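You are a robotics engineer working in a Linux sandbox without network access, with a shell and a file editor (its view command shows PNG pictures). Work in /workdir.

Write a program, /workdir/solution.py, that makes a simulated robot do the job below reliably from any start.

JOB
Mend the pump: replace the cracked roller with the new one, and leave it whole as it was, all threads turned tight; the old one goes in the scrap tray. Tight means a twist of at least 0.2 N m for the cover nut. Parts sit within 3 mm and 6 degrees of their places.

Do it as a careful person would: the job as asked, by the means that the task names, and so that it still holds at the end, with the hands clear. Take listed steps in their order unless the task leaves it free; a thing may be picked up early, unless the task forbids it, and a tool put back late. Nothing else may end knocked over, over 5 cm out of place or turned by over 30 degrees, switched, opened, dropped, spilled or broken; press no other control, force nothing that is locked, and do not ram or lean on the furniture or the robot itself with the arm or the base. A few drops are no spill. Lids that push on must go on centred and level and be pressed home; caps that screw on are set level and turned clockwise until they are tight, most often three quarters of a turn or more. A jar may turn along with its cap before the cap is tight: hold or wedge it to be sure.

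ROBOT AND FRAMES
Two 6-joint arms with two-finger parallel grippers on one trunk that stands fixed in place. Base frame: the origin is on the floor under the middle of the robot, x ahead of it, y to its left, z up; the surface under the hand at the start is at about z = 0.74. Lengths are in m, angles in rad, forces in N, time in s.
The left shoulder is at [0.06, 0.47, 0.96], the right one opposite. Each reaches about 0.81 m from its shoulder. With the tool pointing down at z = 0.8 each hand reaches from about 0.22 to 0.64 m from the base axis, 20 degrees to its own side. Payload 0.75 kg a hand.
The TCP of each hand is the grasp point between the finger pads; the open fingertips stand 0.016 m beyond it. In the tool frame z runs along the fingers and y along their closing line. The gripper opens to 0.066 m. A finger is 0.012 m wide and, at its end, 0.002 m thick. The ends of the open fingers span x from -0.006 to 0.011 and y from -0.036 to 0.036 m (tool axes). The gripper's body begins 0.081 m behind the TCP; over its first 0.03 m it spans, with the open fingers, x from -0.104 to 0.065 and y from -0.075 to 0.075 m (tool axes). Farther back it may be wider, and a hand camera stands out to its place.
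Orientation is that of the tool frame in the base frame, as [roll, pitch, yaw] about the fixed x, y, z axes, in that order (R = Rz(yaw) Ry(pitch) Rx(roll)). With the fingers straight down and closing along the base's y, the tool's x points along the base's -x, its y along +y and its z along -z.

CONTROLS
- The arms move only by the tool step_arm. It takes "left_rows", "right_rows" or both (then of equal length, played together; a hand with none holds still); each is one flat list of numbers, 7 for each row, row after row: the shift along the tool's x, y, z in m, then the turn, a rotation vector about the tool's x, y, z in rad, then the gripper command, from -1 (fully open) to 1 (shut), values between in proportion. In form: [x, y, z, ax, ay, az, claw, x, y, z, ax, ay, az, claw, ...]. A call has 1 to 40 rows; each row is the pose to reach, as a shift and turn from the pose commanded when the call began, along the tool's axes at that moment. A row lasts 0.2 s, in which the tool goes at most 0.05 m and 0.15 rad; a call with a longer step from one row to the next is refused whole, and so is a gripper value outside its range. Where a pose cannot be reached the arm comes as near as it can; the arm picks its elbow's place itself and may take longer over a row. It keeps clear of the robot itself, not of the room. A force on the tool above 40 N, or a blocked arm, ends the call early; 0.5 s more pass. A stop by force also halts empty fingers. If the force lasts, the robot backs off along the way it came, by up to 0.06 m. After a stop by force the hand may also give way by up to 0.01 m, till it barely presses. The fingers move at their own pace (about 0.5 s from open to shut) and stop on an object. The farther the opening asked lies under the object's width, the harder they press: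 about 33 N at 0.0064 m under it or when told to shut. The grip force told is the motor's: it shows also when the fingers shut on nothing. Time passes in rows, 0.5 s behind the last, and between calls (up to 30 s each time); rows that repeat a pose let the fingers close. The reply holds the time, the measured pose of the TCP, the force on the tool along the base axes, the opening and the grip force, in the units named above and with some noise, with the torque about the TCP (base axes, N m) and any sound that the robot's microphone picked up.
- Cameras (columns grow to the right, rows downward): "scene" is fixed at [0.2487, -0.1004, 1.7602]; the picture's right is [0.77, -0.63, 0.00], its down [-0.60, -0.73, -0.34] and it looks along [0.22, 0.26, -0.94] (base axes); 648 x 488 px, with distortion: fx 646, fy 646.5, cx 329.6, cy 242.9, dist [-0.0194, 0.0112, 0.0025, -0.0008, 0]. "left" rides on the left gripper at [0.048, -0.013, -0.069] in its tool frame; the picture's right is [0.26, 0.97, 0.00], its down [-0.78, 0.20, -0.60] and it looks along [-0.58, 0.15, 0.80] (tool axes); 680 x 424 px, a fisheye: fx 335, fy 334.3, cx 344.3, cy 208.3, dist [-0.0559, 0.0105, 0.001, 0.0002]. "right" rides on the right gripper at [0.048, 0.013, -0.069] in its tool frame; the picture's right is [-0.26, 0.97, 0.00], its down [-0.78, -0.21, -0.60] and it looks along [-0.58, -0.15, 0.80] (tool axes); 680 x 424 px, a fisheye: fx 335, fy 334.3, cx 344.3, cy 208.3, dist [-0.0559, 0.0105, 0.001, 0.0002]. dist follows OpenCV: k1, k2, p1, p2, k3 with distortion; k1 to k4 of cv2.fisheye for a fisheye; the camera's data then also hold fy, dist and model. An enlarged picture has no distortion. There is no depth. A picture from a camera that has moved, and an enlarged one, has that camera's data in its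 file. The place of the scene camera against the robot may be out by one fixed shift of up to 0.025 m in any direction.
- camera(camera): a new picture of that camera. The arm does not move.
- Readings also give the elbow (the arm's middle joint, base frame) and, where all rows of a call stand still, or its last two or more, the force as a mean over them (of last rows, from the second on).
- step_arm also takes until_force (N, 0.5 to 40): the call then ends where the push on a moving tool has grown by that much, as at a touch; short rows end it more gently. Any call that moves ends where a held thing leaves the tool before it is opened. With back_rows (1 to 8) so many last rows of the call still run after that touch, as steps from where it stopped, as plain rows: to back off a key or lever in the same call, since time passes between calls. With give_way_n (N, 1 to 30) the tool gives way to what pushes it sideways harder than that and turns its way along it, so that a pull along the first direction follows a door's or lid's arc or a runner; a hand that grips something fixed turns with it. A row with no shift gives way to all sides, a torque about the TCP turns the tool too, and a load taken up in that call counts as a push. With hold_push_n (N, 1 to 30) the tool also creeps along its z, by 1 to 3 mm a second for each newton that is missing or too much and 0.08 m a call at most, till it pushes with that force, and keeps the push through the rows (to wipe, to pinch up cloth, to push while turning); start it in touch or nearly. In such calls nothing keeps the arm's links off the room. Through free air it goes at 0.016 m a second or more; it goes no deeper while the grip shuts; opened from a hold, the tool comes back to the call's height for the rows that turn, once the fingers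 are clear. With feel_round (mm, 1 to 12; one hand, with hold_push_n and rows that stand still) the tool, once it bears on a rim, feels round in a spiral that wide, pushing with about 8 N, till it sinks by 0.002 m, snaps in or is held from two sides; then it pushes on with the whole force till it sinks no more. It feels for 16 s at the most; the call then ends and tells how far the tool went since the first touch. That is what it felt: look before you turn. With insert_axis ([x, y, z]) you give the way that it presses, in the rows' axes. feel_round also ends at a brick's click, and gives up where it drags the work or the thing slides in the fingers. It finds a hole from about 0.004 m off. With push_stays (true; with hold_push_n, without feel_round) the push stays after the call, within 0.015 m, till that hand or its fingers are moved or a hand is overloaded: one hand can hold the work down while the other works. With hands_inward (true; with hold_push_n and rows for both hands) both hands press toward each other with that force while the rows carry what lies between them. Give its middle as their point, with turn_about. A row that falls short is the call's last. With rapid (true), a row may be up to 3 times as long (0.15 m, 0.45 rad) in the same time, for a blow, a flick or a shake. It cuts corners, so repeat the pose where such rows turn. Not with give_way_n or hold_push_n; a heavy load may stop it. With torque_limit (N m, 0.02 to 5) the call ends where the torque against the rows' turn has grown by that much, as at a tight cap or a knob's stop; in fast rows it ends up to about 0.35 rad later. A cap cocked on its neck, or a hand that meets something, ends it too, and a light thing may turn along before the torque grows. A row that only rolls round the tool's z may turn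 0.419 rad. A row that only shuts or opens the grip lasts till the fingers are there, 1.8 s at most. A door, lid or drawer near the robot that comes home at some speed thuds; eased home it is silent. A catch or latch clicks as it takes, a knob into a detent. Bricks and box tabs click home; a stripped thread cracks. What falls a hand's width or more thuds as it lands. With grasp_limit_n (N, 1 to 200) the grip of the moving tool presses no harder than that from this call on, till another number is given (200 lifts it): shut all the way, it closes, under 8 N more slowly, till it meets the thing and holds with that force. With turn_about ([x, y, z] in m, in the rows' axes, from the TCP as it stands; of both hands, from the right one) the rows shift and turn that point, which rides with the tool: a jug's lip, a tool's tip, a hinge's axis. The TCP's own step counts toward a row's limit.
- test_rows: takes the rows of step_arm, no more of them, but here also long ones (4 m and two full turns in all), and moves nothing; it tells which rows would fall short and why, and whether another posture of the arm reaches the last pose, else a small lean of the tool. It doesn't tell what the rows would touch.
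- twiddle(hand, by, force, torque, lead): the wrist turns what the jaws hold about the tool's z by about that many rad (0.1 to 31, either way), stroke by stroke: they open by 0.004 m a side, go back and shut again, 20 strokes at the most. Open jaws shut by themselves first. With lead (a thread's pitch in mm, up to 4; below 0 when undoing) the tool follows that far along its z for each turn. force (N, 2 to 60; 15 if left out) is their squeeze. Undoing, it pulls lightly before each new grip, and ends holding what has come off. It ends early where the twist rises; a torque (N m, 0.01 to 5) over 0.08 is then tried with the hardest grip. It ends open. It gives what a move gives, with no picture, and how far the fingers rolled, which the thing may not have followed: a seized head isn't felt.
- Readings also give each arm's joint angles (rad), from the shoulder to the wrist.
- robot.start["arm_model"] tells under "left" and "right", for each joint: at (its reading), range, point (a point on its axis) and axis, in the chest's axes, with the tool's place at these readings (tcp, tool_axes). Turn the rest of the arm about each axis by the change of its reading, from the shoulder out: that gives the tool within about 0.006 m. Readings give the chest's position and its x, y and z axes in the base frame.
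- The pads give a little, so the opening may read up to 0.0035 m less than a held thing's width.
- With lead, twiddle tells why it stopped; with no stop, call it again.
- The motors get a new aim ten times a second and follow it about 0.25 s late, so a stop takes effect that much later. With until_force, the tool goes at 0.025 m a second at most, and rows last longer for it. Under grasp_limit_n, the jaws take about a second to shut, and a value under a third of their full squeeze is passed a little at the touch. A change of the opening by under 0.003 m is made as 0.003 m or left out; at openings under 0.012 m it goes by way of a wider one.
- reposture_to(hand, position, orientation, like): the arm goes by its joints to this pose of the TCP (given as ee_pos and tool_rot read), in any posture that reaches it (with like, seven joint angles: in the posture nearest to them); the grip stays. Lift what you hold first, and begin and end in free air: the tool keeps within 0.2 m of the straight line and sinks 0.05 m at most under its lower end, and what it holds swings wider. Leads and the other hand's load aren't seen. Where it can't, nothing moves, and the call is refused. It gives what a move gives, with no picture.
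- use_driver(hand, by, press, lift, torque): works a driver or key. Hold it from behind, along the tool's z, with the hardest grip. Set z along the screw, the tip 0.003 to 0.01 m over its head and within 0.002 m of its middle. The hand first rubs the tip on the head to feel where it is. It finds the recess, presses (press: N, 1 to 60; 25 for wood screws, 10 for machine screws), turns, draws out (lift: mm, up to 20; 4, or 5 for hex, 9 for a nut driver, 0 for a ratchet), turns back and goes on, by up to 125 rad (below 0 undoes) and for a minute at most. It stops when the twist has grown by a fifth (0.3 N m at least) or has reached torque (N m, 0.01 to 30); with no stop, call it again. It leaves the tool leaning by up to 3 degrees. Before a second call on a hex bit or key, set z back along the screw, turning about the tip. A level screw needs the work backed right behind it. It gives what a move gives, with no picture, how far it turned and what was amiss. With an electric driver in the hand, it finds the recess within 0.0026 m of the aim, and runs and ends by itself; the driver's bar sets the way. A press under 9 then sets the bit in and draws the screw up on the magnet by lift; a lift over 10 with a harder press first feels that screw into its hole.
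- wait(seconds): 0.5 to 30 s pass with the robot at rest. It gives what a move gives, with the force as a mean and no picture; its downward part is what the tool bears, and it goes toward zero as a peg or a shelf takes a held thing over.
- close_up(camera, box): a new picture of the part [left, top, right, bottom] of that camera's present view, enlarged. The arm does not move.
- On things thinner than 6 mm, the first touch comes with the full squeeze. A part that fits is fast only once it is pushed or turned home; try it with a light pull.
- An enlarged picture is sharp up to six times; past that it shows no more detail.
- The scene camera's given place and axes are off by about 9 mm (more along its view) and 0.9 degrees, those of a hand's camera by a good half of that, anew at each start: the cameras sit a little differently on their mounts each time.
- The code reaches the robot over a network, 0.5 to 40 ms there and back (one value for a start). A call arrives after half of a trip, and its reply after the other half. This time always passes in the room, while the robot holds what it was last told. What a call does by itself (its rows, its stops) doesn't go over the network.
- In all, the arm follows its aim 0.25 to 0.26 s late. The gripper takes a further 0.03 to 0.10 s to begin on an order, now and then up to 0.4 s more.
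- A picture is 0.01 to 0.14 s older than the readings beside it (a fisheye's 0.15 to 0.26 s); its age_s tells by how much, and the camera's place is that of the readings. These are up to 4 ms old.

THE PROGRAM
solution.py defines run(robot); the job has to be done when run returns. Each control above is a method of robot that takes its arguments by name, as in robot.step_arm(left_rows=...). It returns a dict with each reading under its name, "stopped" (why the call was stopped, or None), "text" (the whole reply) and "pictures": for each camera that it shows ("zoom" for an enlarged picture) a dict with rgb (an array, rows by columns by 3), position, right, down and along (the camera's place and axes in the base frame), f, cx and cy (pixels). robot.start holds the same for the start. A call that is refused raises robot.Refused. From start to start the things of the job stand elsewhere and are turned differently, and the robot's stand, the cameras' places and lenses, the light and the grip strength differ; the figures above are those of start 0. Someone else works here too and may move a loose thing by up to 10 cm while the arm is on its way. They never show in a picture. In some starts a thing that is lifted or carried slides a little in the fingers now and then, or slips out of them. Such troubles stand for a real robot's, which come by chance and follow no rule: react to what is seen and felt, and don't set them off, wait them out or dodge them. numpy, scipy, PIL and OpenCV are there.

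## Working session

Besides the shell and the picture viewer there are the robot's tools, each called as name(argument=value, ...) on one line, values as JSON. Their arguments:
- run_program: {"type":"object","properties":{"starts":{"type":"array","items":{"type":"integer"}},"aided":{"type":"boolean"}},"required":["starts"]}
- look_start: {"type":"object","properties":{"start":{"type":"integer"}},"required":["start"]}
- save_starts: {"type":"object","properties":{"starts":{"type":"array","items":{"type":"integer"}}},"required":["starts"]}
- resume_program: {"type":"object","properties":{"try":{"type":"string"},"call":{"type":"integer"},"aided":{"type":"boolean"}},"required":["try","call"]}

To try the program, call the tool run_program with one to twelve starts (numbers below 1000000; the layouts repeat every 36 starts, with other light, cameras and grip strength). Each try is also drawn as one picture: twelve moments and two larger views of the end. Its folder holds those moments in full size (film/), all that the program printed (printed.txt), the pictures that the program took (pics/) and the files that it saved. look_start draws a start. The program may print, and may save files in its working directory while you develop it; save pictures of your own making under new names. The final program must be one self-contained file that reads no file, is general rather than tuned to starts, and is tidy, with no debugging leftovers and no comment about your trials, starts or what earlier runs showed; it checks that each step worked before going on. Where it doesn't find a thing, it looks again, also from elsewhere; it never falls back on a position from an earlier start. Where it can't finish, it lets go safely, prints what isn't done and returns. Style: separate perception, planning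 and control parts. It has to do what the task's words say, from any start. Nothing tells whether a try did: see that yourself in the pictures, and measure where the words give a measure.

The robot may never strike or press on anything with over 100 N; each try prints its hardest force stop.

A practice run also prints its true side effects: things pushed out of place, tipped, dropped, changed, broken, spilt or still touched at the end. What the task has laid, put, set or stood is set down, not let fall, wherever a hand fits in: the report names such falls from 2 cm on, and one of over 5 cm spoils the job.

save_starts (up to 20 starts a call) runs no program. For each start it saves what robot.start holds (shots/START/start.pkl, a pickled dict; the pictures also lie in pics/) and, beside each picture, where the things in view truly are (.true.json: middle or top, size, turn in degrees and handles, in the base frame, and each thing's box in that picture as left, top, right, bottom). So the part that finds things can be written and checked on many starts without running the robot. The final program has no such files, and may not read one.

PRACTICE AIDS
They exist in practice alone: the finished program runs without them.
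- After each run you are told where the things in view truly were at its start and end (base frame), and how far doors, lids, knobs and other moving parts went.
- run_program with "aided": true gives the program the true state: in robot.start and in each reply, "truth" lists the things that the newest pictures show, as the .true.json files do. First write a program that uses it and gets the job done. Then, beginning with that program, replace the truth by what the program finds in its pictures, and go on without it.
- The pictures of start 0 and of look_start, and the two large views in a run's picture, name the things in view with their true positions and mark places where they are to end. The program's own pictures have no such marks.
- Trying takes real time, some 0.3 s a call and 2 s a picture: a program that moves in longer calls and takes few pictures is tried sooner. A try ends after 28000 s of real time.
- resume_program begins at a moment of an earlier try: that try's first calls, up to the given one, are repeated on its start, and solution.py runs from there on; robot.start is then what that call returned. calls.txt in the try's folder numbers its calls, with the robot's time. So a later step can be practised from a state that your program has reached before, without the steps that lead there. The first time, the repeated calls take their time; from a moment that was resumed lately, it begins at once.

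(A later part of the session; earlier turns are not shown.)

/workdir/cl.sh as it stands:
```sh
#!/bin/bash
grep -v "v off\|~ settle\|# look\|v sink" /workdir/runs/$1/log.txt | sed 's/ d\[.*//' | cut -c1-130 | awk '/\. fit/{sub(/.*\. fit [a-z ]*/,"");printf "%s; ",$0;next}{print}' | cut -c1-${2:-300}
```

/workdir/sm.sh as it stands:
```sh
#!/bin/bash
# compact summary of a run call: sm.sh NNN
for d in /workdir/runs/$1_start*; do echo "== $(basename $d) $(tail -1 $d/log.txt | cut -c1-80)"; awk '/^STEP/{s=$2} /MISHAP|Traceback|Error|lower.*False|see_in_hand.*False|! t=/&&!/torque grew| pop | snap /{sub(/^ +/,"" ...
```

run_program(starts=[219,220,223,225,226,227,228,229,230,231,232,234])

```text
start 219: the program ran to its end; ended at 1220 s after 656 calls; force stops 0; side effects: none; picture: runs/048_start219/film.png
truly, at the start (base frame, m): pump drive middle [0.412, 0.244, 0.821], turned -85.0 degrees; roller middle [0.53, 0.39, 0.765], turned 149.0 degrees; roller middle [0.427, 0.224, 0.847], turned -85.0 degrees; roller middle [0.423, 0.267, 0.847], turned -85.0 degrees; roller plate middle [0.412, 0.244, 0.872], turned -85.0 degrees; pump cover middle [0.412, 0.244, 0.884], turned -85.0 degrees; shaft cap middle [0.412, 0.244, 0.891], turned -85.0 degrees; cover nut middle [0.405, 0.326, 0.858], turned -85.0 degrees; cover nut middle [0.419, 0.162, 0.858], turned -85.0 degrees; cracked roller middle [0.387, 0.242, 0.847], turned -85.0 degrees; scrap top [0.509, 0.004, 0.754], turned -93.0 degrees; brown mailer middle [0.365, -0.49, 0.741], turned -90.0 degrees; brown mailer back wall middle [0.463, -0.49, 0.741], turned to -0.0 degrees (shut 90.0, open 0.0); brown mailer left outer wall middle [0.365, -0.35, 0.741], turned to 0.0 degrees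 (shut 90.0, open 0.0); brown mailer front wall middle [0.267, -0.49, 0.741], turned to 0.0 degrees (shut 90.0, open 0.0); brown mailer left back ear middle [0.462, -0.355, 0.741], turned to 0.0 degrees (shut 90.0, open 0.0)
truly, at the end (base frame, m): pump drive middle [0.409, 0.244, 0.821], turned -85.0 degrees; roller middle [0.385, 0.242, 0.847], turned 163.0 degrees; roller middle [0.424, 0.223, 0.847], turned -85.0 degrees; roller middle [0.42, 0.267, 0.847], turned -85.0 degrees; roller plate middle [0.41, 0.244, 0.872], turned -85.0 degrees; pump cover middle [0.409, 0.243, 0.884], turned -85.0 degrees; shaft cap middle [0.409, 0.244, 0.891], turned -83.0 degrees; cover nut middle [0.402, 0.325, 0.858], turned 58.0 degrees; cover nut middle [0.416, 0.162, 0.858], turned 163.0 degrees; cracked roller middle [0.504, 0.016, 0.769], turned -136.0 degrees; scrap top [0.51, 0.004, 0.754], turned -93.0 degrees; brown mailer left front ear middle [0.268, -0.355, 0.741], turned to -0.0 degrees (shut 90.0, open 0.0); brown mailer left outer wall middle [0.365, -0.35, 0.741], turned to 0.0 degrees (shut 90.0, open 0.0); brown mailer left wall top middle [0.365, -0.315, 0.741], turned to 0.0 degrees (shut 90.0, open 0.0); brown mailer left inner wall middle [0.365, -0.281, 0.741], turned to 0.0 degrees (shut 90.0, open 0.0); sample label middle [0.486, -0.185, 0.815], turned -90.0 degrees
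truly, parts that move: brown mailer back wall turns from 90 (shut) to 0 (open) degrees: -0 at the start, -0 to -0 on the way, -0 at the end; brown mailer left outer wall turns from 90 (shut) to 0 (open) degrees: 0 at the start, 0 to 0 on the way, 0 at the end; brown mailer front wall turns from 90 (shut) to 0 (open) degrees: 0 at the start, 0 to 0 on the way, 0 at the end; brown mailer left back ear turns from 90 (shut) to 0 (open) degrees: 0 at the start, 0 to 0 on the way, 0 at the end; brown mailer left front ear turns from 90 (shut) to 0 (open) degrees: -0 at the start, -0 to -0 on the way, -0 at the end; brown mailer left wall top turns from 90 (shut) to 0 (open) degrees: 0 at the start, 0 to 0 on the way, 0 at the end; brown mailer left inner wall turns from 90 (shut) to 0 (open) degrees: 0 at the start, 0 to 0 on the way, 0 at the end
The pump is mended and closed, and the cracked roller is in the scrap tray.

start 220: the program ran to its end; ended at 1098 s after 596 calls; force stops 0; side effects: none; picture: runs/048_start220/film.png
truly, at the start (base frame, m): pump drive middle [0.37, 0.197, 0.821], turned -99.0 degrees; roller middle [0.337, 0.4, 0.765], turned -132.0 degrees; roller middle [0.379, 0.174, 0.847], turned -99.0 degrees; roller middle [0.385, 0.216, 0.847], turned -99.0 degrees; roller plate middle [0.37, 0.197, 0.872], turned -99.0 degrees; pump cover middle [0.37, 0.197, 0.884], turned -99.0 degrees; shaft cap middle [0.37, 0.197, 0.891], turned -99.0 degrees; cover nut middle [0.382, 0.278, 0.858], turned -99.0 degrees; cover nut middle [0.357, 0.116, 0.858], turned -99.0 degrees; cracked roller middle [0.345, 0.201, 0.847], turned -99.0 degrees; scrap top [0.512, -0.025, 0.754], turned -92.0 degrees; sample label middle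 [0.436, -0.185, 0.815], turned -90.0 degrees; blue kit board middle [0.42, 0.209, 0.745], turned -92.0 degrees; scrap tray middle [0.512, -0.025, 0.763], turned -92.0 degrees; label feeder middle [0.471, -0.185, 0.777], turned -90.0 degrees; brown mailer left inner wall middle [0.315, -0.281, 0.741], turned to 0.0 degrees (shut 90.0, open 0.0)
truly, at the end (base frame, m): pump drive middle [0.367, 0.197, 0.821], turned -99.0 degrees; roller middle [0.342, 0.201, 0.847], turned -127.0 degrees; roller middle [0.382, 0.216, 0.847], turned -99.0 degrees; roller plate middle [0.366, 0.197, 0.872], turned -99.0 degrees; pump cover middle [0.366, 0.196, 0.884], turned -99.0 degrees; shaft cap middle [0.367, 0.197, 0.891], turned -18.0 degrees; cover nut middle [0.38, 0.278, 0.858], turned 134.0 degrees; cover nut middle [0.353, 0.116, 0.858], turned 49.0 degrees; cracked roller middle [0.508, -0.017, 0.769], turned -138.0 degrees; scrap top [0.512, -0.025, 0.754], turned -92.0 degrees; brown mailer left outer wall middle [0.315, -0.35, 0.741], turned to 0.0 degrees (shut 90.0, open 0.0); brown mailer left wall top middle [0.315, -0.315, 0.741], turned to 0.0 degrees (shut 90.0, open 0.0); sample label middle [0.436, -0.185, 0.815], turned -90.0 degrees; brown mailer left inner wall middle [0.315, -0.281, 0.741], turned to 0.0 degrees (shut 90.0, open 0.0); brown mailer left front ear middle [0.218, -0.355, 0.741], turned to -0.0 degrees (shut 90.0, open 0.0); brown mailer left back ear middle [0.412, -0.355, 0.741], turned to 0.0 degrees (shut 90.0, open 0.0)
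truly, parts that move: brown mailer left inner wall turns from 90 (shut) to 0 (open) degrees: 0 at the start, 0 to 0 on the way, 0 at the end; brown mailer left outer wall turns from 90 (shut) to 0 (open) degrees: 0 at the start, 0 to 0 on the way, 0 at the end; brown mailer left wall top turns from 90 (shut) to 0 (open) degrees: 0 at the start, 0 to 0 on the way, 0 at the end; brown mailer left front ear turns from 90 (shut) to 0 (open) degrees: -0 at the start, -0 to -0 on the way, -0 at the end; brown mailer left back ear turns from 90 (shut) to 0 (open) degrees: 0 at the start, 0 to 0 on the way, 0 at the end
The pump is mended and closed, and the cracked roller is in the scrap tray.

start 223: the program ran to its end; ended at 1113 s after 594 calls; force stops 0; side effects: none; picture: runs/048_start223/film.png
truly, at the start (base frame, m): pump drive middle [0.435, 0.161, 0.821], turned -69.0 degrees; roller middle [0.381, 0.322, 0.765], turned 44.0 degrees; roller middle [0.439, 0.186, 0.847], turned -69.0 degrees; roller plate middle [0.435, 0.161, 0.872], turned -69.0 degrees; pump cover middle [0.435, 0.161, 0.884], turned -69.0 degrees; shaft cap middle [0.435, 0.161, 0.891], turned -69.0 degrees; cover nut middle [0.405, 0.238, 0.858], turned -69.0 degrees; cover nut middle [0.465, 0.085, 0.858], turned -69.0 degrees; cracked roller middle [0.412, 0.152, 0.847], turned -69.0 degrees; scrap top [0.523, -0.029, 0.754], turned -91.0 degrees; sample label middle [0.486, -0.235, 0.815], turned -90.0 degrees; scrap tray middle [0.523, -0.029, 0.763], turned -91.0 degrees; blue kit board middle [0.429, 0.203, 0.745], turned -91.0 degrees; label feeder middle [0.521, -0.235, 0.777], turned -90.0 degrees
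truly, at the end (base frame, m): pump drive middle [0.434, 0.161, 0.821], turned -68.0 degrees; roller middle [0.411, 0.151, 0.847], turned 92.0 degrees; roller middle [0.454, 0.146, 0.847], turned -68.0 degrees; roller middle [0.438, 0.186, 0.847], turned -68.0 degrees; roller plate middle [0.435, 0.161, 0.872], turned -68.0 degrees; pump cover middle [0.435, 0.161, 0.884], turned -68.0 degrees; shaft cap middle [0.434, 0.161, 0.891], turned 6.0 degrees; cover nut middle [0.404, 0.237, 0.858], turned 146.0 degrees; cover nut middle [0.465, 0.085, 0.858], turned 111.0 degrees; cracked roller middle [0.532, -0.038, 0.769], turned -166.0 degrees; scrap top [0.524, -0.029, 0.754], turned -91.0 degrees; brown mailer left front ear middle [0.268, -0.405, 0.741], turned to -0.0 degrees (shut 90.0, open 0.0); sample label middle [0.486, -0.235, 0.815], turned -90.0 degrees; brown mailer left inner wall middle [0.365, -0.331, 0.741], turned to 0.0 degrees (shut 90.0, open 0.0); brown mailer left wall top middle [0.365, -0.365, 0.741], turned to 0.0 degrees (shut 90.0, open 0.0); brown mailer left outer wall middle [0.365, -0.4, 0.741], turned to 0.0 degrees (shut 90.0, open 0.0)
truly, parts that move: brown mailer left front ear turns from 90 (shut) to 0 (open) degrees: -0 at the start, -0 to -0 on the way, -0 at the end; brown mailer left inner wall turns from 90 (shut) to 0 (open) degrees: 0 at the start, 0 to 0 on the way, 0 at the end; brown mailer left wall top turns from 90 (shut) to 0 (open) degrees: 0 at the start, 0 to 0 on the way, 0 at the end; brown mailer left outer wall turns from 90 (shut) to 0 (open) degrees: 0 at the start, 0 to 0 on the way, 0 at the end; brown mailer left back ear turns from 90 (shut) to 0 (open) degrees: 0 at the start, 0 to 0 on the way,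 0 at the end
The pump is mended and closed, and the cracked roller is in the scrap tray.

start 225: the program ran to its end; ended at 1088 s after 582 calls; force stops 0; side effects: none; picture: runs/048_start225/film.png
truly, at the start (base frame, m): pump drive middle [0.391, 0.104, 0.821], turned -101.0 degrees; roller middle [0.407, 0.385, 0.765], turned 149.0 degrees; roller middle [0.407, 0.123, 0.847], turned -101.0 degrees; roller plate middle [0.391, 0.104, 0.872], turned -101.0 degrees; pump cover middle [0.391, 0.104, 0.884], turned -101.0 degrees; shaft cap middle [0.391, 0.104, 0.891], turned -101.0 degrees; cover nut middle [0.406, 0.185, 0.858], turned -101.0 degrees; cover nut middle [0.376, 0.023, 0.858], turned -101.0 degrees; cracked roller middle [0.366, 0.109, 0.847], turned -101.0 degrees; scrap top [0.555, 0.089, 0.754], turned 48.0 degrees; blue kit board middle [0.434, 0.151, 0.745], turned -92.0 degrees; sample label middle [0.536, -0.235, 0.815], turned -90.0 degrees; scrap tray middle [0.555, 0.089, 0.763], turned 48.0 degrees
truly, at the end (base frame, m): pump drive middle [0.387, 0.104, 0.821], turned -102.0 degrees; roller middle [0.363, 0.109, 0.847], turned 151.0 degrees; roller middle [0.395, 0.08, 0.847], turned -102.0 degrees; roller middle [0.404, 0.122, 0.847], turned -102.0 degrees; roller plate middle [0.387, 0.103, 0.872], turned -102.0 degrees; pump cover middle [0.387, 0.104, 0.884], turned -102.0 degrees; shaft cap middle [0.387, 0.104, 0.891], turned -109.0 degrees; cover nut middle [0.404, 0.184, 0.858], turned 115.0 degrees; cover nut middle [0.37, 0.023, 0.858], turned 61.0 degrees; cracked roller middle [0.559, 0.085, 0.769], turned -124.0 degrees; scrap top [0.555, 0.089, 0.754], turned 48.0 degrees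; brown mailer left front ear middle [0.318, -0.405, 0.741], turned to -0.0 degrees (shut 90.0, open 0.0); brown mailer left wall top middle [0.415, -0.365, 0.741], turned to 0.0 degrees (shut 90.0, open 0.0); brown mailer left inner wall middle [0.415, -0.331, 0.741], turned to 0.0 degrees (shut 90.0, open 0.0); brown mailer left outer wall middle [0.415, -0.4, 0.741], turned to 0.0 degrees (shut 90.0, open 0.0); sample label middle [0.536, -0.235, 0.815], turned -90.0 degrees
truly, parts that move: brown mailer left front ear turns from 90 (shut) to 0 (open) degrees: -0 at the start, -0 to -0 on the way, -0 at the end; brown mailer left wall top turns from 90 (shut) to 0 (open) degrees: 0 at the start, 0 to 0 on the way, 0 at the end; brown mailer left inner wall turns from 90 (shut) to 0 (open) degrees: 0 at the start, 0 to 0 on the way, 0 at the end; brown mailer left outer wall turns from 90 (shut) to 0 (open) degrees: 0 at the start, 0 to 0 on the way, 0 at the end; brown mailer front wall turns from 90 (shut) to 0 (open) degrees: 0 at the start, 0 to 0 on the way, 0 at the end
The pump is mended and closed, and the cracked roller is in the scrap tray.

start 226: the program ran to its end; ended at 1130 s after 594 calls; force stops 0; side effects: none; picture: runs/048_start226/film.png
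truly, at the start (base frame, m): pump drive middle [0.431, 0.164, 0.821], turned -86.0 degrees; roller middle [0.519, 0.314, 0.765], turned 138.0 degrees; roller middle [0.445, 0.143, 0.847], turned -86.0 degrees; roller middle [0.442, 0.186, 0.847], turned -86.0 degrees; roller plate middle [0.431, 0.164, 0.872], turned -86.0 degrees; pump cover middle [0.431, 0.164, 0.884], turned -86.0 degrees; shaft cap middle [0.431, 0.164, 0.891], turned -86.0 degrees; cover nut middle [0.425, 0.246, 0.858], turned -86.0 degrees; cover nut middle [0.437, 0.082, 0.858], turned -86.0 degrees; cracked roller middle [0.406, 0.162, 0.847], turned -86.0 degrees; scrap top [0.495, -0.037, 0.754], turned -93.0 degrees; blue kit board middle [0.407, 0.197, 0.745], turned -93.0 degrees; sample label middle [0.486, -0.235, 0.815], turned -90.0 degrees; scrap tray middle [0.495, -0.037, 0.763], turned -93.0 degrees; label feeder middle [0.521, -0.235, 0.777], turned -90.0 degrees; brown mailer left inner wall middle [0.365, -0.331, 0.741], turned to 0.0 degrees (shut 90.0, open 0.0)
truly, at the end (base frame, m): pump drive middle [0.429, 0.163, 0.821], turned -85.0 degrees; roller middle [0.404, 0.161, 0.847], turned 167.0 degrees; roller middle [0.443, 0.143, 0.847], turned -85.0 degrees; roller middle [0.44, 0.186, 0.847], turned -85.0 degrees; roller plate middle [0.429, 0.164, 0.872], turned -85.0 degrees; pump cover middle [0.428, 0.163, 0.884], turned -85.0 degrees; shaft cap middle [0.429, 0.163, 0.891], turned -85.0 degrees; cover nut middle [0.422, 0.245, 0.858], turned -6.0 degrees; cover nut middle [0.435, 0.082, 0.858], turned 58.0 degrees; cracked roller middle [0.491, -0.029, 0.769], turned -108.0 degrees; scrap top [0.495, -0.038, 0.754], turned -93.0 degrees; brown mailer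 left front ear middle [0.268, -0.405, 0.741], turned to -0.0 degrees (shut 90.0, open 0.0); sample label middle [0.486, -0.235, 0.815], turned -90.0 degrees; brown mailer left wall top middle [0.365, -0.365, 0.741], turned to 0.0 degrees (shut 90.0, open 0.0); brown mailer left inner wall middle [0.365, -0.331, 0.741], turned to 0.0 degrees (shut 90.0, open 0.0); brown mailer left outer wall middle [0.365, -0.4, 0.741], turned to 0.0 degrees (shut 90.0, open 0.0)
truly, parts that move: brown mailer left inner wall turns from 90 (shut) to 0 (open) degrees: 0 at the start, 0 to 0 on the way, 0 at the end; brown mailer left front ear turns from 90 (shut) to 0 (open) degrees: -0 at the start, -0 to -0 on the way, -0 at the end; brown mailer left wall top turns from 90 (shut) to 0 (open) degrees: 0 at the start, 0 to 0 on the way, 0 at the end; brown mailer left outer wall turns from 90 (shut) to 0 (open) degrees: 0 at the start, 0 to 0 on the way, 0 at the end
The pump is mended and closed, and the cracked roller is in the scrap tray.

start 227: the program ran to its end; ended at 1209 s after 697 calls; force stops 0; side effects: none; picture: runs/048_start227/film.png
truly, at the start (base frame, m): pump drive middle [0.486, 0.133, 0.821], turned -101.0 degrees; roller middle [0.428, 0.31, 0.765], turned 159.0 degrees; roller middle [0.502, 0.152, 0.847], turned -101.0 degrees; roller plate middle [0.486, 0.133, 0.872], turned -101.0 degrees; pump cover middle [0.486, 0.133, 0.884], turned -101.0 degrees; shaft cap middle [0.486, 0.133, 0.891], turned -101.0 degrees; cover nut middle [0.501, 0.213, 0.858], turned -101.0 degrees; cover nut middle [0.471, 0.052, 0.858], turned -101.0 degrees; cracked roller middle [0.462, 0.137, 0.847], turned -101.0 degrees; scrap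 top [0.484, -0.054, 0.754], turned 159.0 degrees; blue kit board middle [0.436, 0.106, 0.745], turned -95.0 degrees; scrap tray middle [0.484, -0.054, 0.763], turned 159.0 degrees; sample label middle [0.486, -0.285, 0.815], turned -90.0 degrees
truly, at the end (base frame, m): pump drive middle [0.482, 0.132, 0.821], turned -101.0 degrees; roller middle [0.458, 0.137, 0.847], turned 173.0 degrees; roller middle [0.499, 0.151, 0.847], turned -101.0 degrees; roller plate middle [0.483, 0.132, 0.872], turned -101.0 degrees; pump cover middle [0.483, 0.132, 0.884], turned -101.0 degrees; shaft cap middle [0.482, 0.132, 0.891], turned -106.0 degrees; cover nut middle [0.499, 0.213, 0.858], turned 45.0 degrees; cover nut middle [0.466, 0.052, 0.858], turned 48.0 degrees; cracked roller middle [0.473, -0.069, 0.769], turned -144.0 degrees; scrap top [0.485, -0.055, 0.754], turned 159.0 degrees; sample label middle [0.486, -0.285, 0.815], turned -90.0 degrees; brown mailer left inner wall middle [0.365, -0.381, 0.741], turned to 0.0 degrees (shut 90.0, open 0.0); brown mailer left wall top middle [0.365, -0.415, 0.741], turned to 0.0 degrees (shut 90.0, open 0.0); brown mailer left front ear middle [0.268, -0.455, 0.741], turned to -0.0 degrees (shut 90.0, open 0.0); brown mailer left outer wall middle [0.365, -0.45, 0.741], turned to 0.0 degrees (shut 90.0, open 0.0); label feeder middle [0.521, -0.285, 0.777], turned -90.0 degrees
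truly, parts that move: brown mailer left inner wall turns from 90 (shut) to 0 (open) degrees: 0 at the start, 0 to 0 on the way, 0 at the end; brown mailer left wall top turns from 90 (shut) to 0 (open) degrees: 0 at the start, 0 to 0 on the way, 0 at the end; brown mailer left front ear turns from 90 (shut) to 0 (open) degrees: -0 at the start, -0 to -0 on the way, -0 at the end; brown mailer left outer wall turns from 90 (shut) to 0 (open) degrees: 0 at the start, 0 to 0 on the way, 0 at the end
The pump is mended and closed, and the cracked roller is in the scrap tray.

start 228: the program ran to its end; ended at 1378 s after 764 calls; force stops 0; side effects: none; picture: runs/048_start228/film.png
truly, at the start (base frame, m): pump drive middle [0.384, 0.05, 0.821], turned -74.0 degrees; roller middle [0.527, 0.144, 0.765], turned -78.0 degrees; roller middle [0.39, 0.075, 0.847], turned -74.0 degrees; roller plate middle [0.384, 0.05, 0.872], turned -74.0 degrees; pump cover middle [0.384, 0.05, 0.884], turned -74.0 degrees; shaft cap middle [0.384, 0.05, 0.891], turned -74.0 degrees; cover nut middle [0.362, 0.129, 0.858], turned -74.0 degrees; cover nut middle [0.406, -0.028, 0.858], turned -74.0 degrees; cracked roller middle [0.36, 0.044, 0.847], turned -74.0 degrees; scrap top [0.548, -0.09, 0.754], turned -87.0 degrees; blue kit board middle [0.437, 0.135, 0.745], turned -87.0 degrees; sample label middle [0.486, -0.285, 0.815], turned -90.0 degrees
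truly, at the end (base frame, m): pump drive middle [0.379, 0.071, 0.821], turned -66.0 degrees; roller middle [0.357, 0.061, 0.847], turned -19.0 degrees; roller middle [0.4, 0.056, 0.847], turned -66.0 degrees; roller middle [0.382, 0.096, 0.847], turned -66.0 degrees; roller plate middle [0.38, 0.071, 0.872], turned -66.0 degrees; pump cover middle [0.379, 0.07, 0.884], turned -66.0 degrees; shaft cap middle [0.379, 0.071, 0.891], turned -57.0 degrees; cover nut middle [0.346, 0.146, 0.858], turned -114.0 degrees; cover nut middle [0.412, -0.004, 0.858], turned -32.0 degrees; cracked roller middle [0.54, -0.103, 0.769], turned 166.0 degrees; scrap top [0.548, -0.09, 0.754], turned -87.0 degrees; sample label middle [0.486, -0.285, 0.815], turned -90.0 degrees; brown mailer left inner wall middle [0.365, -0.381, 0.741], turned to 0.0 degrees (shut 90.0, open 0.0); brown mailer left wall top middle [0.365, -0.415, 0.741], turned to 0.0 degrees (shut 90.0, open 0.0); brown mailer left front ear middle [0.268, -0.455, 0.741], turned to -0.0 degrees (shut 90.0, open 0.0); brown mailer left outer wall middle [0.365, -0.45, 0.741], turned to 0.0 degrees (shut 90.0, open 0.0)
truly, parts that move: brown mailer left inner wall turns from 90 (shut) to 0 (open) degrees: 0 at the start, 0 to 0 on the way, 0 at the end; brown mailer left wall top turns from 90 (shut) to 0 (open) degrees: 0 at the start, 0 to 0 on the way, 0 at the end; brown mailer left front ear turns from 90 (shut) to 0 (open) degrees: -0 at the start, -0 to -0 on the way, -0 at the end; brown mailer left outer wall turns from 90 (shut) to 0 (open) degrees: 0 at the start, 0 to 0 on the way, 0 at the end
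The pump is mended and closed, and the cracked roller is in the scrap tray.

start 229: the program ran to its end; ended at 1039 s after 522 calls; force stops 0; side effects: pp nut1 on the floor; picture: runs/048_start229/film.png
truly, at the start (base frame, m): pump drive middle [0.421, 0.344, 0.821], turned -102.0 degrees; roller middle [0.286, 0.413, 0.765], turned 140.0 degrees; roller middle [0.428, 0.321, 0.847], turned -102.0 degrees; roller middle [0.438, 0.363, 0.847], turned -102.0 degrees; roller plate middle [0.421, 0.344, 0.872], turned -102.0 degrees; pump cover middle [0.421, 0.344, 0.884], turned -102.0 degrees; shaft cap middle [0.421, 0.344, 0.891], turned -102.0 degrees; cover nut middle [0.438, 0.424, 0.858], turned -102.0 degrees; cover nut middle [0.403, 0.264, 0.858], turned -102.0 degrees; cracked roller middle [0.396, 0.35, 0.847], turned -102.0 degrees; scrap top [0.338, 0.085, 0.754], turned 36.0 degrees; brown mailer left back ear middle [0.412, -0.405, 0.741], turned to 0.0 degrees (shut 90.0, open 0.0); brown mailer back wall middle [0.413, -0.54, 0.741], turned to -0.0 degrees (shut 90.0, open 0.0); brown mailer left outer wall middle [0.315, -0.4, 0.741], turned to 0.0 degrees (shut 90.0, open 0.0); brown mailer middle [0.315, -0.54, 0.741], turned -90.0 degrees; brown mailer left lid wing middle [0.511, -0.419, 0.741], turned to 0.0 degrees (shut 90.0, open 0.0)
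truly, at the end (base frame, m): pump drive middle [0.42, 0.345, 0.821], turned -102.0 degrees; roller middle [0.395, 0.35, 0.847], turned 142.0 degrees; roller middle [0.427, 0.321, 0.847], turned -102.0 degrees; roller middle [0.436, 0.364, 0.847], turned -102.0 degrees; roller plate middle [0.42, 0.345, 0.872], turned -102.0 degrees; pump cover middle [0.42, 0.344, 0.884], turned -102.0 degrees; shaft cap middle [0.42, 0.345, 0.891], turned -97.0 degrees; cover nut middle [0.436, 0.425, 0.859], turned -10.0 degrees; cover nut middle [-0.275, 0.659, 0.008], turned -179.0 degrees; cracked roller middle [0.34, 0.084, 0.769], turned -144.0 degrees; scrap top [0.339, 0.085, 0.754], turned 36.0 degrees; sample label middle [0.436, -0.235, 0.815], turned -90.0 degrees; brown mailer left wall top middle [0.315, -0.365, 0.741], turned to 0.0 degrees (shut 90.0, open 0.0); brown mailer left inner wall middle [0.315, -0.331, 0.741], turned to 0.0 degrees (shut 90.0, open 0.0); brown mailer left outer wall middle [0.315, -0.4, 0.741], turned to 0.0 degrees (shut 90.0, open 0.0); brown mailer left front ear middle [0.218, -0.405, 0.741], turned to -0.0 degrees (shut 90.0, open 0.0)
truly, parts that move: brown mailer left back ear turns from 90 (shut) to 0 (open) degrees: 0 at the start, 0 to 0 on the way, 0 at the end; brown mailer back wall turns from 90 (shut) to 0 (open) degrees: -0 at the start, -0 to -0 on the way, -0 at the end; brown mailer left outer wall turns from 90 (shut) to 0 (open) degrees: 0 at the start, 0 to 0 on the way, 0 at the end; brown mailer left lid wing turns from 90 (shut) to 0 (open) degrees: 0 at the start, 0 to 0 on the way, 0 at the end; brown mailer left wall top turns from 90 (shut) to 0 (open) degrees: 0 at the start, 0 to 0 on the way, 0 at the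 end; brown mailer left inner wall turns from 90 (shut) to 0 (open) degrees: 0 at the start, 0 to 0 on the way, 0 at the end; brown mailer left front ear turns from 90 (shut) to 0 (open) degrees: -0 at the start, -0 to -0 on the way, -0 at the end
Could not screw on the right cover nut: the right cover nut is not in the fingers as it should be. Not done: screw on the right cover nut; leave the pump near its place; tighten the left cover nut; put the cracked roller in the scrap tray.

start 230: the program ran to its end; ended at 1219 s after 644 calls; force stops 0; side effects: none; picture: runs/048_start230/film.png
truly, at the start (base frame, m): pump drive middle [0.394, 0.111, 0.821], turned -56.0 degrees; roller middle [0.442, 0.295, 0.765], turned 160.0 degrees; roller middle [0.393, 0.136, 0.847], turned -56.0 degrees; roller plate middle [0.394, 0.111, 0.872], turned -56.0 degrees; pump cover middle [0.394, 0.111, 0.884], turned -56.0 degrees; shaft cap middle [0.394, 0.111, 0.891], turned -56.0 degrees; cover nut middle [0.349, 0.179, 0.858], turned -56.0 degrees; cover nut middle [0.44, 0.043, 0.858], turned -56.0 degrees; cracked roller middle [0.374, 0.097, 0.847], turned -56.0 degrees; scrap top [0.506, -0.104, 0.754], turned -87.0 degrees; blue kit board middle [0.396, 0.121, 0.745], turned -87.0 degrees; sample label middle [0.486, -0.285, 0.815], turned -90.0 degrees; scrap tray middle [0.506, -0.104, 0.763], turned -87.0 degrees; label feeder middle [0.521, -0.285, 0.777], turned -90.0 degrees; brown mailer left inner wall middle [0.365, -0.381, 0.741], turned to 0.0 degrees (shut 90.0, open 0.0)
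truly, at the end (base frame, m): pump drive middle [0.394, 0.111, 0.821], turned -57.0 degrees; roller middle [0.373, 0.097, 0.847], turned -135.0 degrees; roller middle [0.416, 0.099, 0.847], turned -56.0 degrees; roller middle [0.392, 0.135, 0.847], turned -56.0 degrees; roller plate middle [0.393, 0.11, 0.872], turned -56.0 degrees; pump cover middle [0.394, 0.111, 0.884], turned -57.0 degrees; shaft cap middle [0.394, 0.111, 0.891], turned -134.0 degrees; cover nut middle [0.348, 0.179, 0.858], turned 106.0 degrees; cover nut middle [0.439, 0.042, 0.858], turned 118.0 degrees; cracked roller middle [0.509, -0.104, 0.769], turned -65.0 degrees; scrap top [0.506, -0.104, 0.754], turned -87.0 degrees; sample label middle [0.486, -0.285, 0.815], turned -90.0 degrees; brown mailer left inner wall middle [0.365, -0.381, 0.741], turned to 0.0 degrees (shut 90.0, open 0.0); brown mailer left wall top middle [0.365, -0.415, 0.741], turned to 0.0 degrees (shut 90.0, open 0.0); brown mailer left front ear middle [0.268, -0.455, 0.741], turned to -0.0 degrees (shut 90.0, open 0.0); brown mailer left outer wall middle [0.365, -0.45, 0.741], turned to 0.0 degrees (shut 90.0, open 0.0)
truly, parts that move: brown mailer left inner wall turns from 90 (shut) to 0 (open) degrees: 0 at the start, 0 to 0 on the way, 0 at the end; brown mailer left wall top turns from 90 (shut) to 0 (open) degrees: 0 at the start, 0 to 0 on the way, 0 at the end; brown mailer left front ear turns from 90 (shut) to 0 (open) degrees: -0 at the start, -0 to -0 on the way, -0 at the end; brown mailer left outer wall turns from 90 (shut) to 0 (open) degrees: 0 at the start, 0 to 0 on the way, 0 at the end
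The pump is mended and closed, and the cracked roller is in the scrap tray.

start 231: the program ran to its end; ended at 1353 s after 751 calls; force stops 0; side effects: none; picture: runs/048_start231/film.png
truly, at the start (base frame, m): pump drive middle [0.402, 0.078, 0.821], turned -95.0 degrees; roller middle [0.281, 0.22, 0.765], turned -61.0 degrees; roller middle [0.416, 0.099, 0.847], turned -95.0 degrees; roller plate middle [0.402, 0.078, 0.872], turned -95.0 degrees; pump cover middle [0.402, 0.078, 0.884], turned -95.0 degrees; shaft cap middle [0.402, 0.078, 0.891], turned -95.0 degrees; cover nut middle [0.409, 0.16, 0.858], turned -95.0 degrees; cover nut middle [0.394, -0.004, 0.858], turned -95.0 degrees; cracked roller middle [0.377, 0.08, 0.847], turned -95.0 degrees; scrap top [0.471, -0.126, 0.754], turned 24.0 degrees; blue kit board middle [0.359, 0.001, 0.745], turned -90.0 degrees; scrap tray middle [0.471, -0.126, 0.763], turned 24.0 degrees; green lead middle [0.489, 0.345, 0.743]; sample label middle [0.436, -0.435, 0.815], turned -90.0 degrees
truly, at the end (base frame, m): pump drive middle [0.398, 0.077, 0.821], turned -96.0 degrees; roller middle [0.374, 0.079, 0.847], turned -17.0 degrees; roller middle [0.409, 0.055, 0.847], turned -95.0 degrees; roller middle [0.413, 0.098, 0.847], turned -96.0 degrees; roller plate middle [0.398, 0.077, 0.872], turned -96.0 degrees; pump cover middle [0.399, 0.077, 0.884], turned -95.0 degrees; shaft cap middle [0.398, 0.077, 0.891], turned 175.0 degrees; cover nut middle [0.406, 0.159, 0.858], turned 52.0 degrees; cover nut middle [0.39, -0.004, 0.858], turned -130.0 degrees; cracked roller middle [0.474, -0.124, 0.769], turned 140.0 degrees; scrap top [0.471, -0.126, 0.754], turned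 24.0 degrees; sample label middle [0.436, -0.435, 0.815], turned -90.0 degrees; label feeder middle [0.471, -0.435, 0.777], turned -90.0 degrees; brown mailer left inner wall middle [0.315, -0.531, 0.741], turned to 0.0 degrees (shut 90.0, open 0.0); purple lead middle [0.49, 0.45, 0.743]; green lead middle [0.489, 0.345, 0.743]
truly, parts that move: brown mailer left inner wall turns from 90 (shut) to 0 (open) degrees: 0 at the start, 0 to 0 on the way, 0 at the end; brown mailer left wall top turns from 90 (shut) to 0 (open) degrees: 0 at the start, 0 to 0 on the way, 0 at the end; brown mailer left outer wall turns from 90 (shut) to 0 (open) degrees: 0 at the start, 0 to 0 on the way, 0 at the end
The pump is mended and closed, and the cracked roller is in the scrap tray.

start 232: the program ran to its end; ended at 1219 s after 659 calls; force stops 0; side effects: none; picture: runs/048_start232/film.png
truly, at the start (base frame, m): pump drive middle [0.433, 0.153, 0.821], turned -86.0 degrees; roller middle [0.297, 0.183, 0.765], turned -30.0 degrees; roller middle [0.444, 0.175, 0.847], turned -86.0 degrees; roller plate middle [0.433, 0.153, 0.872], turned -86.0 degrees; pump cover middle [0.433, 0.153, 0.884], turned -86.0 degrees; shaft cap middle [0.433, 0.153, 0.891], turned -86.0 degrees; cover nut middle [0.427, 0.234, 0.858], turned -86.0 degrees; cover nut middle [0.438, 0.071, 0.858], turned -86.0 degrees; cracked roller middle [0.408, 0.151, 0.847], turned -86.0 degrees; scrap top [0.49, -0.049, 0.754], turned -85.0 degrees; sample label middle [0.436, -0.235, 0.815], turned -90.0 degrees; scrap tray middle [0.49, -0.049, 0.763], turned -85.0 degrees; blue kit board middle [0.37, 0.171, 0.745], turned -85.0 degrees; label feeder middle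 [0.471, -0.235, 0.777], turned -90.0 degrees; brown mailer left inner wall middle [0.315, -0.331, 0.741], turned to 0.0 degrees (shut 90.0, open 0.0)
truly, at the end (base frame, m): pump drive middle [0.431, 0.152, 0.821], turned -86.0 degrees; roller middle [0.407, 0.15, 0.847], turned 24.0 degrees; roller middle [0.446, 0.131, 0.847], turned -86.0 degrees; roller middle [0.443, 0.175, 0.847], turned -86.0 degrees; roller plate middle [0.432, 0.152, 0.872], turned -86.0 degrees; pump cover middle [0.432, 0.151, 0.884], turned -86.0 degrees; shaft cap middle [0.431, 0.152, 0.891], turned -46.0 degrees; cover nut middle [0.425, 0.234, 0.858], turned 74.0 degrees; cover nut middle [0.437, 0.07, 0.858], turned 102.0 degrees; cracked roller middle [0.5, -0.061, 0.769], turned -134.0 degrees; scrap top [0.491, -0.05, 0.754], turned -85.0 degrees; sample label middle [0.436, -0.235, 0.815], turned -90.0 degrees; brown mailer left wall top middle [0.315, -0.365, 0.741], turned to 0.0 degrees (shut 90.0, open 0.0); brown mailer left inner wall middle [0.315, -0.331, 0.741], turned to 0.0 degrees (shut 90.0, open 0.0); brown mailer left outer wall middle [0.315, -0.4, 0.741], turned to 0.0 degrees (shut 90.0, open 0.0); brown mailer left front ear middle [0.218, -0.405, 0.741], turned to -0.0 degrees (shut 90.0, open 0.0)
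truly, parts that move: brown mailer left inner wall turns from 90 (shut) to 0 (open) degrees: 0 at the start, 0 to 0 on the way, 0 at the end; brown mailer left wall top turns from 90 (shut) to 0 (open) degrees: 0 at the start, 0 to 0 on the way, 0 at the end; brown mailer left outer wall turns from 90 (shut) to 0 (open) degrees: 0 at the start, 0 to 0 on the way, 0 at the end; brown mailer left front ear turns from 90 (shut) to 0 (open) degrees: -0 at the start, -0 to -0 on the way, -0 at the end; brown mailer left back ear turns from 90 (shut) to 0 (open) degrees: 0 at the start, 0 to 0 on the way, 0 at the end
The pump is mended and closed, and the cracked roller is in the scrap tray.

start 234: the program ran to its end; ended at 1283 s after 694 calls; force stops 0; side effects: none; picture: runs/048_start234/film.png
truly, at the start (base frame, m): pump drive middle [0.432, 0.119, 0.821], turned -87.0 degrees; roller middle [0.558, 0.145, 0.765], turned 55.0 degrees; roller plate middle [0.432, 0.119, 0.872], turned -87.0 degrees; pump cover middle [0.432, 0.119, 0.884], turned -87.0 degrees; shaft cap middle [0.432, 0.119, 0.891], turned -87.0 degrees; cover nut middle [0.428, 0.201, 0.858], turned -87.0 degrees; cover nut middle [0.436, 0.037, 0.858], turned -87.0 degrees; cracked roller middle [0.407, 0.117, 0.847], turned -87.0 degrees; scrap top [0.554, -0.117, 0.754], turned -95.0 degrees; sample label middle [0.486, -0.285, 0.815], turned -90.0 degrees; blue kit board middle [0.474, 0.121, 0.745], turned -95.0 degrees; scrap tray middle [0.554, -0.117, 0.763], turned -95.0 degrees; label feeder middle [0.521, -0.285, 0.777], turned -90.0 degrees
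truly, at the end (base frame, m): pump drive middle [0.431, 0.118, 0.821], turned -87.0 degrees; roller middle [0.406, 0.117, 0.847], turned 165.0 degrees; roller middle [0.444, 0.097, 0.847], turned -87.0 degrees; roller middle [0.442, 0.14, 0.847], turned -87.0 degrees; roller plate middle [0.431, 0.118, 0.872], turned -86.0 degrees; pump cover middle [0.432, 0.118, 0.884], turned -87.0 degrees; shaft cap middle [0.431, 0.118, 0.891], turned -130.0 degrees; cover nut middle [0.427, 0.2, 0.858], turned 86.0 degrees; cover nut middle [0.435, 0.036, 0.858], turned 79.0 degrees; cracked roller middle [0.545, -0.13, 0.769], turned -54.0 degrees; scrap top [0.554, -0.117, 0.754], turned -95.0 degrees; sample label middle [0.486, -0.285, 0.815], turned -90.0 degrees; brown mailer left inner wall middle [0.365, -0.381, 0.741], turned to 0.0 degrees (shut 90.0, open 0.0); brown mailer left wall top middle [0.365, -0.415, 0.741], turned to 0.0 degrees (shut 90.0, open 0.0); brown mailer left front ear middle [0.268, -0.455, 0.741], turned to -0.0 degrees (shut 90.0, open 0.0); brown mailer left outer wall middle [0.365, -0.45, 0.741], turned to 0.0 degrees (shut 90.0, open 0.0)
truly, parts that move: brown mailer left inner wall turns from 90 (shut) to 0 (open) degrees: 0 at the start, 0 to 0 on the way, 0 at the end; brown mailer left wall top turns from 90 (shut) to 0 (open) degrees: 0 at the start, 0 to 0 on the way, 0 at the end; brown mailer left front ear turns from 90 (shut) to 0 (open) degrees: -0 at the start, -0 to -0 on the way, -0 at the end; brown mailer left outer wall turns from 90 (shut) to 0 (open) degrees: 0 at the start, 0 to 0 on the way, 0 at the end; brown mailer left back ear turns from 90 (shut) to 0 (open) degrees: 0 at the start, 0 to 0 on the way, 0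 at the end
The pump is mended and closed, and the cracked roller is in the scrap tray.
```

```bash
cd /workdir; ./sm.sh 048; ./cl.sh 048_start229 220 | tail -80
```

```text
== 048_start219 END t=1220
  [12] L343 = lower left cover nut . 0.1060 0.0060 -> False 
  [13] L397 = lower right cover nut . 0.1060 0.0060 -> False 
  [13] L405 = lower right cover nut . 0.1060 0.0060 -> False 
  [13] L413 = lower right cover nut . 0.1060 0.0060 -> False 
  wring 0.3290 0.3244
== 048_start220 END t=1098
  wring 0.3297 0.3490
== 048_start223 END t=1113
  wring 0.3329 0.3231
== 048_start225 END t=1088
  [11] L308 = lower cover . 0.0950 0.0060 -> False 
  wring 0.3431 0.3214
== 048_start226 END t=1130
  [12] L340 = lower left cover nut . 0.1060 0.0060 -> False 
  [13] L397 = lower right cover nut . 0.1060 0.0060 -> False 
  wring 0.3411 0.3305
== 048_start227 END t=1209
  [8] L224 = lower new roller . 0.0820 0.0060 -> False 
  [10] L292 = lower shaft cap . 0.1330 0.0120 -> False 
  [13] L404 = lower right cover nut . 0.1060 0.0060 -> False 
  [13] L413 = lower right cover nut . 0.1060 0.0060 -> False 
  wring 0.3230 0.3291
== 048_start228 END t=1378
  [9] L322 = lower roller plate . 0.1120 0.0060 -> False 
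  wring 0.3221 0.3249
== 048_start229 END t=1039
  [13] L381 ! t=842.1 stopped in row 7 (left hand): the held thing left the tool thud False w 0.0 F [ 1.7 -0.5 -2.4]
  [13] L382 MISHAP Mishap('stopped in row 7 (left hand): the held thing left the tool') t=842
  [13] L384 ! t=843.0 None thud, thud False w 0.0 F [-1.   0.1 -0.7]
  [13] L454 MISHAP Mishap('the right cover nut is not in the fingers as it should be') t=958
  [13] L466 MISHAP Mishap('the right cover nut is not in the fingers as it should be') t=977
  [13] L478 MISHAP Mishap('the right cover nut is not in the fingers as it should be') t=994
  [13] L490 MISHAP Mishap('the right cover nut is not in the fingers as it should be') t=1011
  [13] L502 MISHAP Mishap('the right cover nut is not in the fingers as it should be') t=1028
  wring
== 048_start230 END t=1219
  wring 0.3327 0.3416
== 048_start231 END t=1353
  [9] L287 = lower roller plate . 0.1120 0.0060 -> False 
  [13] L428 = lower right cover nut . 0.1060 0.0060 -> False 
  wring 0.3222 0.2927 0.3228
== 048_start232 END t=1219
  [2] L62 ! t=212.9 stopped in row 4 (left hand): the held thing left the tool None False w 0.0 F [-1.1  0.5  2.2]
  [2] L64 MISHAP Mishap('stopped in row 4 (left hand): the held thing left the tool') t=213
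  wring 0.3278 0.3275
== 048_start234 END t=1283
  wring 0.3365 0.3320
NUT 0.96/56 m54;  = see_in_hand left cover nut -> True 
NUT 0.98/53 m52;  = see_in_hand left cover nut -> True 
 = lower left cover nut . 0.1060 0.0060 -> True 
> run_down left cover nut t=726
NUT 0.94/58 m55;   = offset_from_seat left cover nut -> [-0.2 -0.1  6.6] 
 = nut_height left cover nut -> 0.0060 
NUT 0.98/55 m54;   = offset_from_seat left cover nut -> [-0.1  0.1  5.1] 
 = nut_height left cover nut -> 0.0051 
NUT 0.98/56 m55;   = offset_from_seat left cover nut -> [-0.1  0.1  3.7] 
 = nut_height left cover nut -> 0.0037 
NUT 0.94/47 m41;   = offset_from_seat left cover nut -> [-0.1 -0.1  2.7] 
 = nut_height left cover nut -> 0.0027 
NUT 0.94/51 m45;   = offset_from_seat left cover nut -> [-0.2 -0.1  1.4] 
 = nut_height left cover nut -> 0.0014 
STEP 13 screw on the right cover nut t=825.4
> take_from_bench right cover nut t=825
NUT 1.00/116 m114;  = see_on_bench right cover nut -> True 
NUT 0.97/113 m110;  = see_on_bench right cover nut -> True 
 = hold right cover nut -> None 
> put_in_pump right cover nut t=839
NUT 0.68/54 m30;  = see_in_hand right cover nut -> True 
 ! t=842.1 stopped in row 7 (left hand): the held thing left the tool; the commanded pose is now the measured one thud False w 0.0
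MISHAP Mishap('stopped in row 7 (left hand): the held thing left the tool; the commanded pose is now the measured one') t=842
> get_clear t=842
 ! t=843.0 None thud, thud False w 0.0 F [-1.   0.1 -0.7]
 > search t=844
> find right cover nut t=848
NUT 0.37/23 m-23;  = see_on_bench right cover nut? -> False 
NUT 0.50/50 m-17; NUT.lying 0.69/73 m20;  = see_on_bench right cover nut? -> False cpu 3.3 
NUT 0.51/24 m-6; NUT 0.58/40 m-1; NUT.lying 0.73/44 m18;  = see_on_bench right cover nut? -> False cpu 3.0 
NUT 0.45/34 m-13;  = see_on_bench right cover nut? -> False 
NUT 0.49/31 m-23; NUT 0.57/63 m-17; NUT 0.56/62 m-16; NUT 0.47/31 m-27; NUT.lying 0.70/73 m16; NUT.lying 0.69/75 m4;  = see_on_bench right cover nut? -> False cpu 6.5 
NUT 0.31/26 m-53;  = see_on_bench right cover nut? -> False 
NUT 0.49/52 m-38; NUT 0.48/32 m-18; NUT.lying 0.65/68 m-2; NUT.flipped 0.49/50 m-30;  = see_on_bench right cover nut? -> False cpu 3.5 
NUT 0.47/48 m-14; NUT.lying 0.78/81 m24;  = see_on_bench right cover nut? -> False 
NUT 0.33/39 m-47; NUT 0.48/24 m-7; NUT 0.32/36 m-53;  = see_on_bench right cover nut? -> False 
NUT 0.55/31 m6; NUT.lying 0.90/37 m22;  = see_on_bench right cover nut? -> False 
NUT 0.27/34 m-63; NUT 0.52/56 m-16; NUT 0.32/34 m-69; NUT.lying 0.53/55 m-1; NUT.lying 0.44/18 m-6;  = see_on_bench right cover nut? -> False cpu 6.1 
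NUT.lying 0.53/55 m-32; NUT.lying 0.52/54 m-33;  = see_on_bench right cover nut? -> False cpu 6.3 
NUT 1.00/70 m70; STEP 13 screw on the right cover nut t=950.4
> run_down right cover nut? t=953
NUT 0.71/29 m17;   = offset_from_seat right cover nut? -> [  0.    0.8 -29.6] 
 = nut_height right cover nut? -> 0.0000 
> tighten right cover nut? t=953
MISHAP Mishap('the right cover nut is not in the fingers as it should be') t=958
> get_clear t=958
 > search t=960
STEP 13 screw on the right cover nut t=964.8
> run_down right cover nut? t=971
NUT 1.00/69 m69;   = offset_from_seat right cover nut? -> [  3.    0.8 -29. ] 
 = nut_height right cover nut? -> 0.0000 
> tighten right cover nut? t=971
MISHAP Mishap('the right cover nut is not in the fingers as it should be') t=977
> get_clear t=977
 > search t=978
STEP 13 screw on the right cover nut t=983.1
> run_down right cover nut? t=990
NUT 1.00/70 m70;   = offset_from_seat right cover nut? -> [  3.    0.8 -29.1] 
 = nut_height right cover nut? -> 0.0000 
> tighten right cover nut? t=990
MISHAP Mishap('the right cover nut is not in the fingers as it should be') t=994
> get_clear t=994
 > search t=996
STEP 13 screw on the right cover nut t=1000.4
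> run_down right cover nut? t=1007
NUT 0.99/68 m67;   = offset_from_seat right cover nut? -> [  3.1   0.8 -29.2] 
 = nut_height right cover nut? -> 0.0000 
> tighten right cover nut? t=1007
MISHAP Mishap('the right cover nut is not in the fingers as it should be') t=1011
> get_clear t=1011
 > search t=1012
STEP 13 screw on the right cover nut t=1017.0
> run_down right cover nut? t=1024
NUT 1.00/70 m70;   = offset_from_seat right cover nut? -> [  3.    0.8 -29.2] 
 = nut_height right cover nut? -> 0.0000 
> tighten right cover nut? t=1024
MISHAP Mishap('the right cover nut is not in the fingers as it should be') t=1028
> get_clear t=1028
 > search t=1030
END t=1039
```

```bash
cd /workdir; cat runs/048_start229/printed.txt | tail -20; grep -n "" runs/048_start229/log.txt | sed -n 366,386p | cut -c1-260; ls runs/048_start229 | head -30; ls runs/048_start229/pics | tail -5
```

```text
Could not screw on the right cover nut: the right cover nut is not in the fingers as it should be. Not done: screw on the right cover nut; leave the pump near its place; tighten the left cover nut; put the cracked roller in the scrap tray.
366:  = offset_from_seat left cover nut -> [-0.2 -0.1  1.4] 
367: = nut_height left cover nut -> 0.0014 
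368:STEP 13 screw on the right cover nut t=825.4
369:> take_from_bench right cover nut t=825
370: # look 73 True 1 0.82/79 m43 d[-0.  -0.4  0.1] [ 0.   0.  -0.1]
371:  . fit right cover nut NUT 1.00/116 m114 d[-0.2  0.7  0.6] [-0.  0. -0.]
372: = see_on_bench right cover nut -> True 
373: # look 74 False 2 0.80/4 m0 d[-0.8 -0.9  0. ] [-0.   0.   0.1]
374:  . fit right cover nut NUT 0.97/113 m110 d[-0.6 -0.4  0.7] [ 0.  0. -0.]
375: = see_on_bench right cover nut -> True 
376: = hold right cover nut -> None 
377:> put_in_pump right cover nut t=839
378: # look 75 False 2 0.83/22 m20 d[ 3.8 -0.8  0.1] [-0.   0.   0.4]
379:  . fit right cover nut NUT 0.68/54 m30 d[-0.3  0.1  0.2] [-0.2 -0.3 -0. ]
380: = see_in_hand right cover nut -> True 
381: ! t=842.1 stopped in row 7 (left hand): the held thing left the tool; the commanded pose is now the measured one thud False w 0.0 F [ 1.7 -0.5 -2.4]
382:MISHAP Mishap('stopped in row 7 (left hand): the held thing left the tool; the commanded pose is now the measured one') t=842
383:> get_clear t=842
384: ! t=843.0 None thud, thud False w 0.0 F [-1.   0.1 -0.7]
385: > search t=844
386:  # look 76 True 1 0.88/230 m190 d[0.2 0.  0.2] [-0. -0. -0.]
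calls.txt
film
film.png
log.txt
look001.pkl
look002.pkl
look003.pkl
look004.pkl
look005.pkl
look006.pkl
look007.pkl
look008.pkl
look009.pkl
look010.pkl
look011.pkl
look012.pkl
look013.pkl
look014.pkl
look015.pkl
look016.pkl
look017.pkl
look018.pkl
look019.pkl
look020.pkl
look021.pkl
look022.pkl
look023.pkl
look024.pkl
look025.pkl
look026.pkl
558_left.png
559_left.json
559_left.png
567_left.json
567_left.png
```

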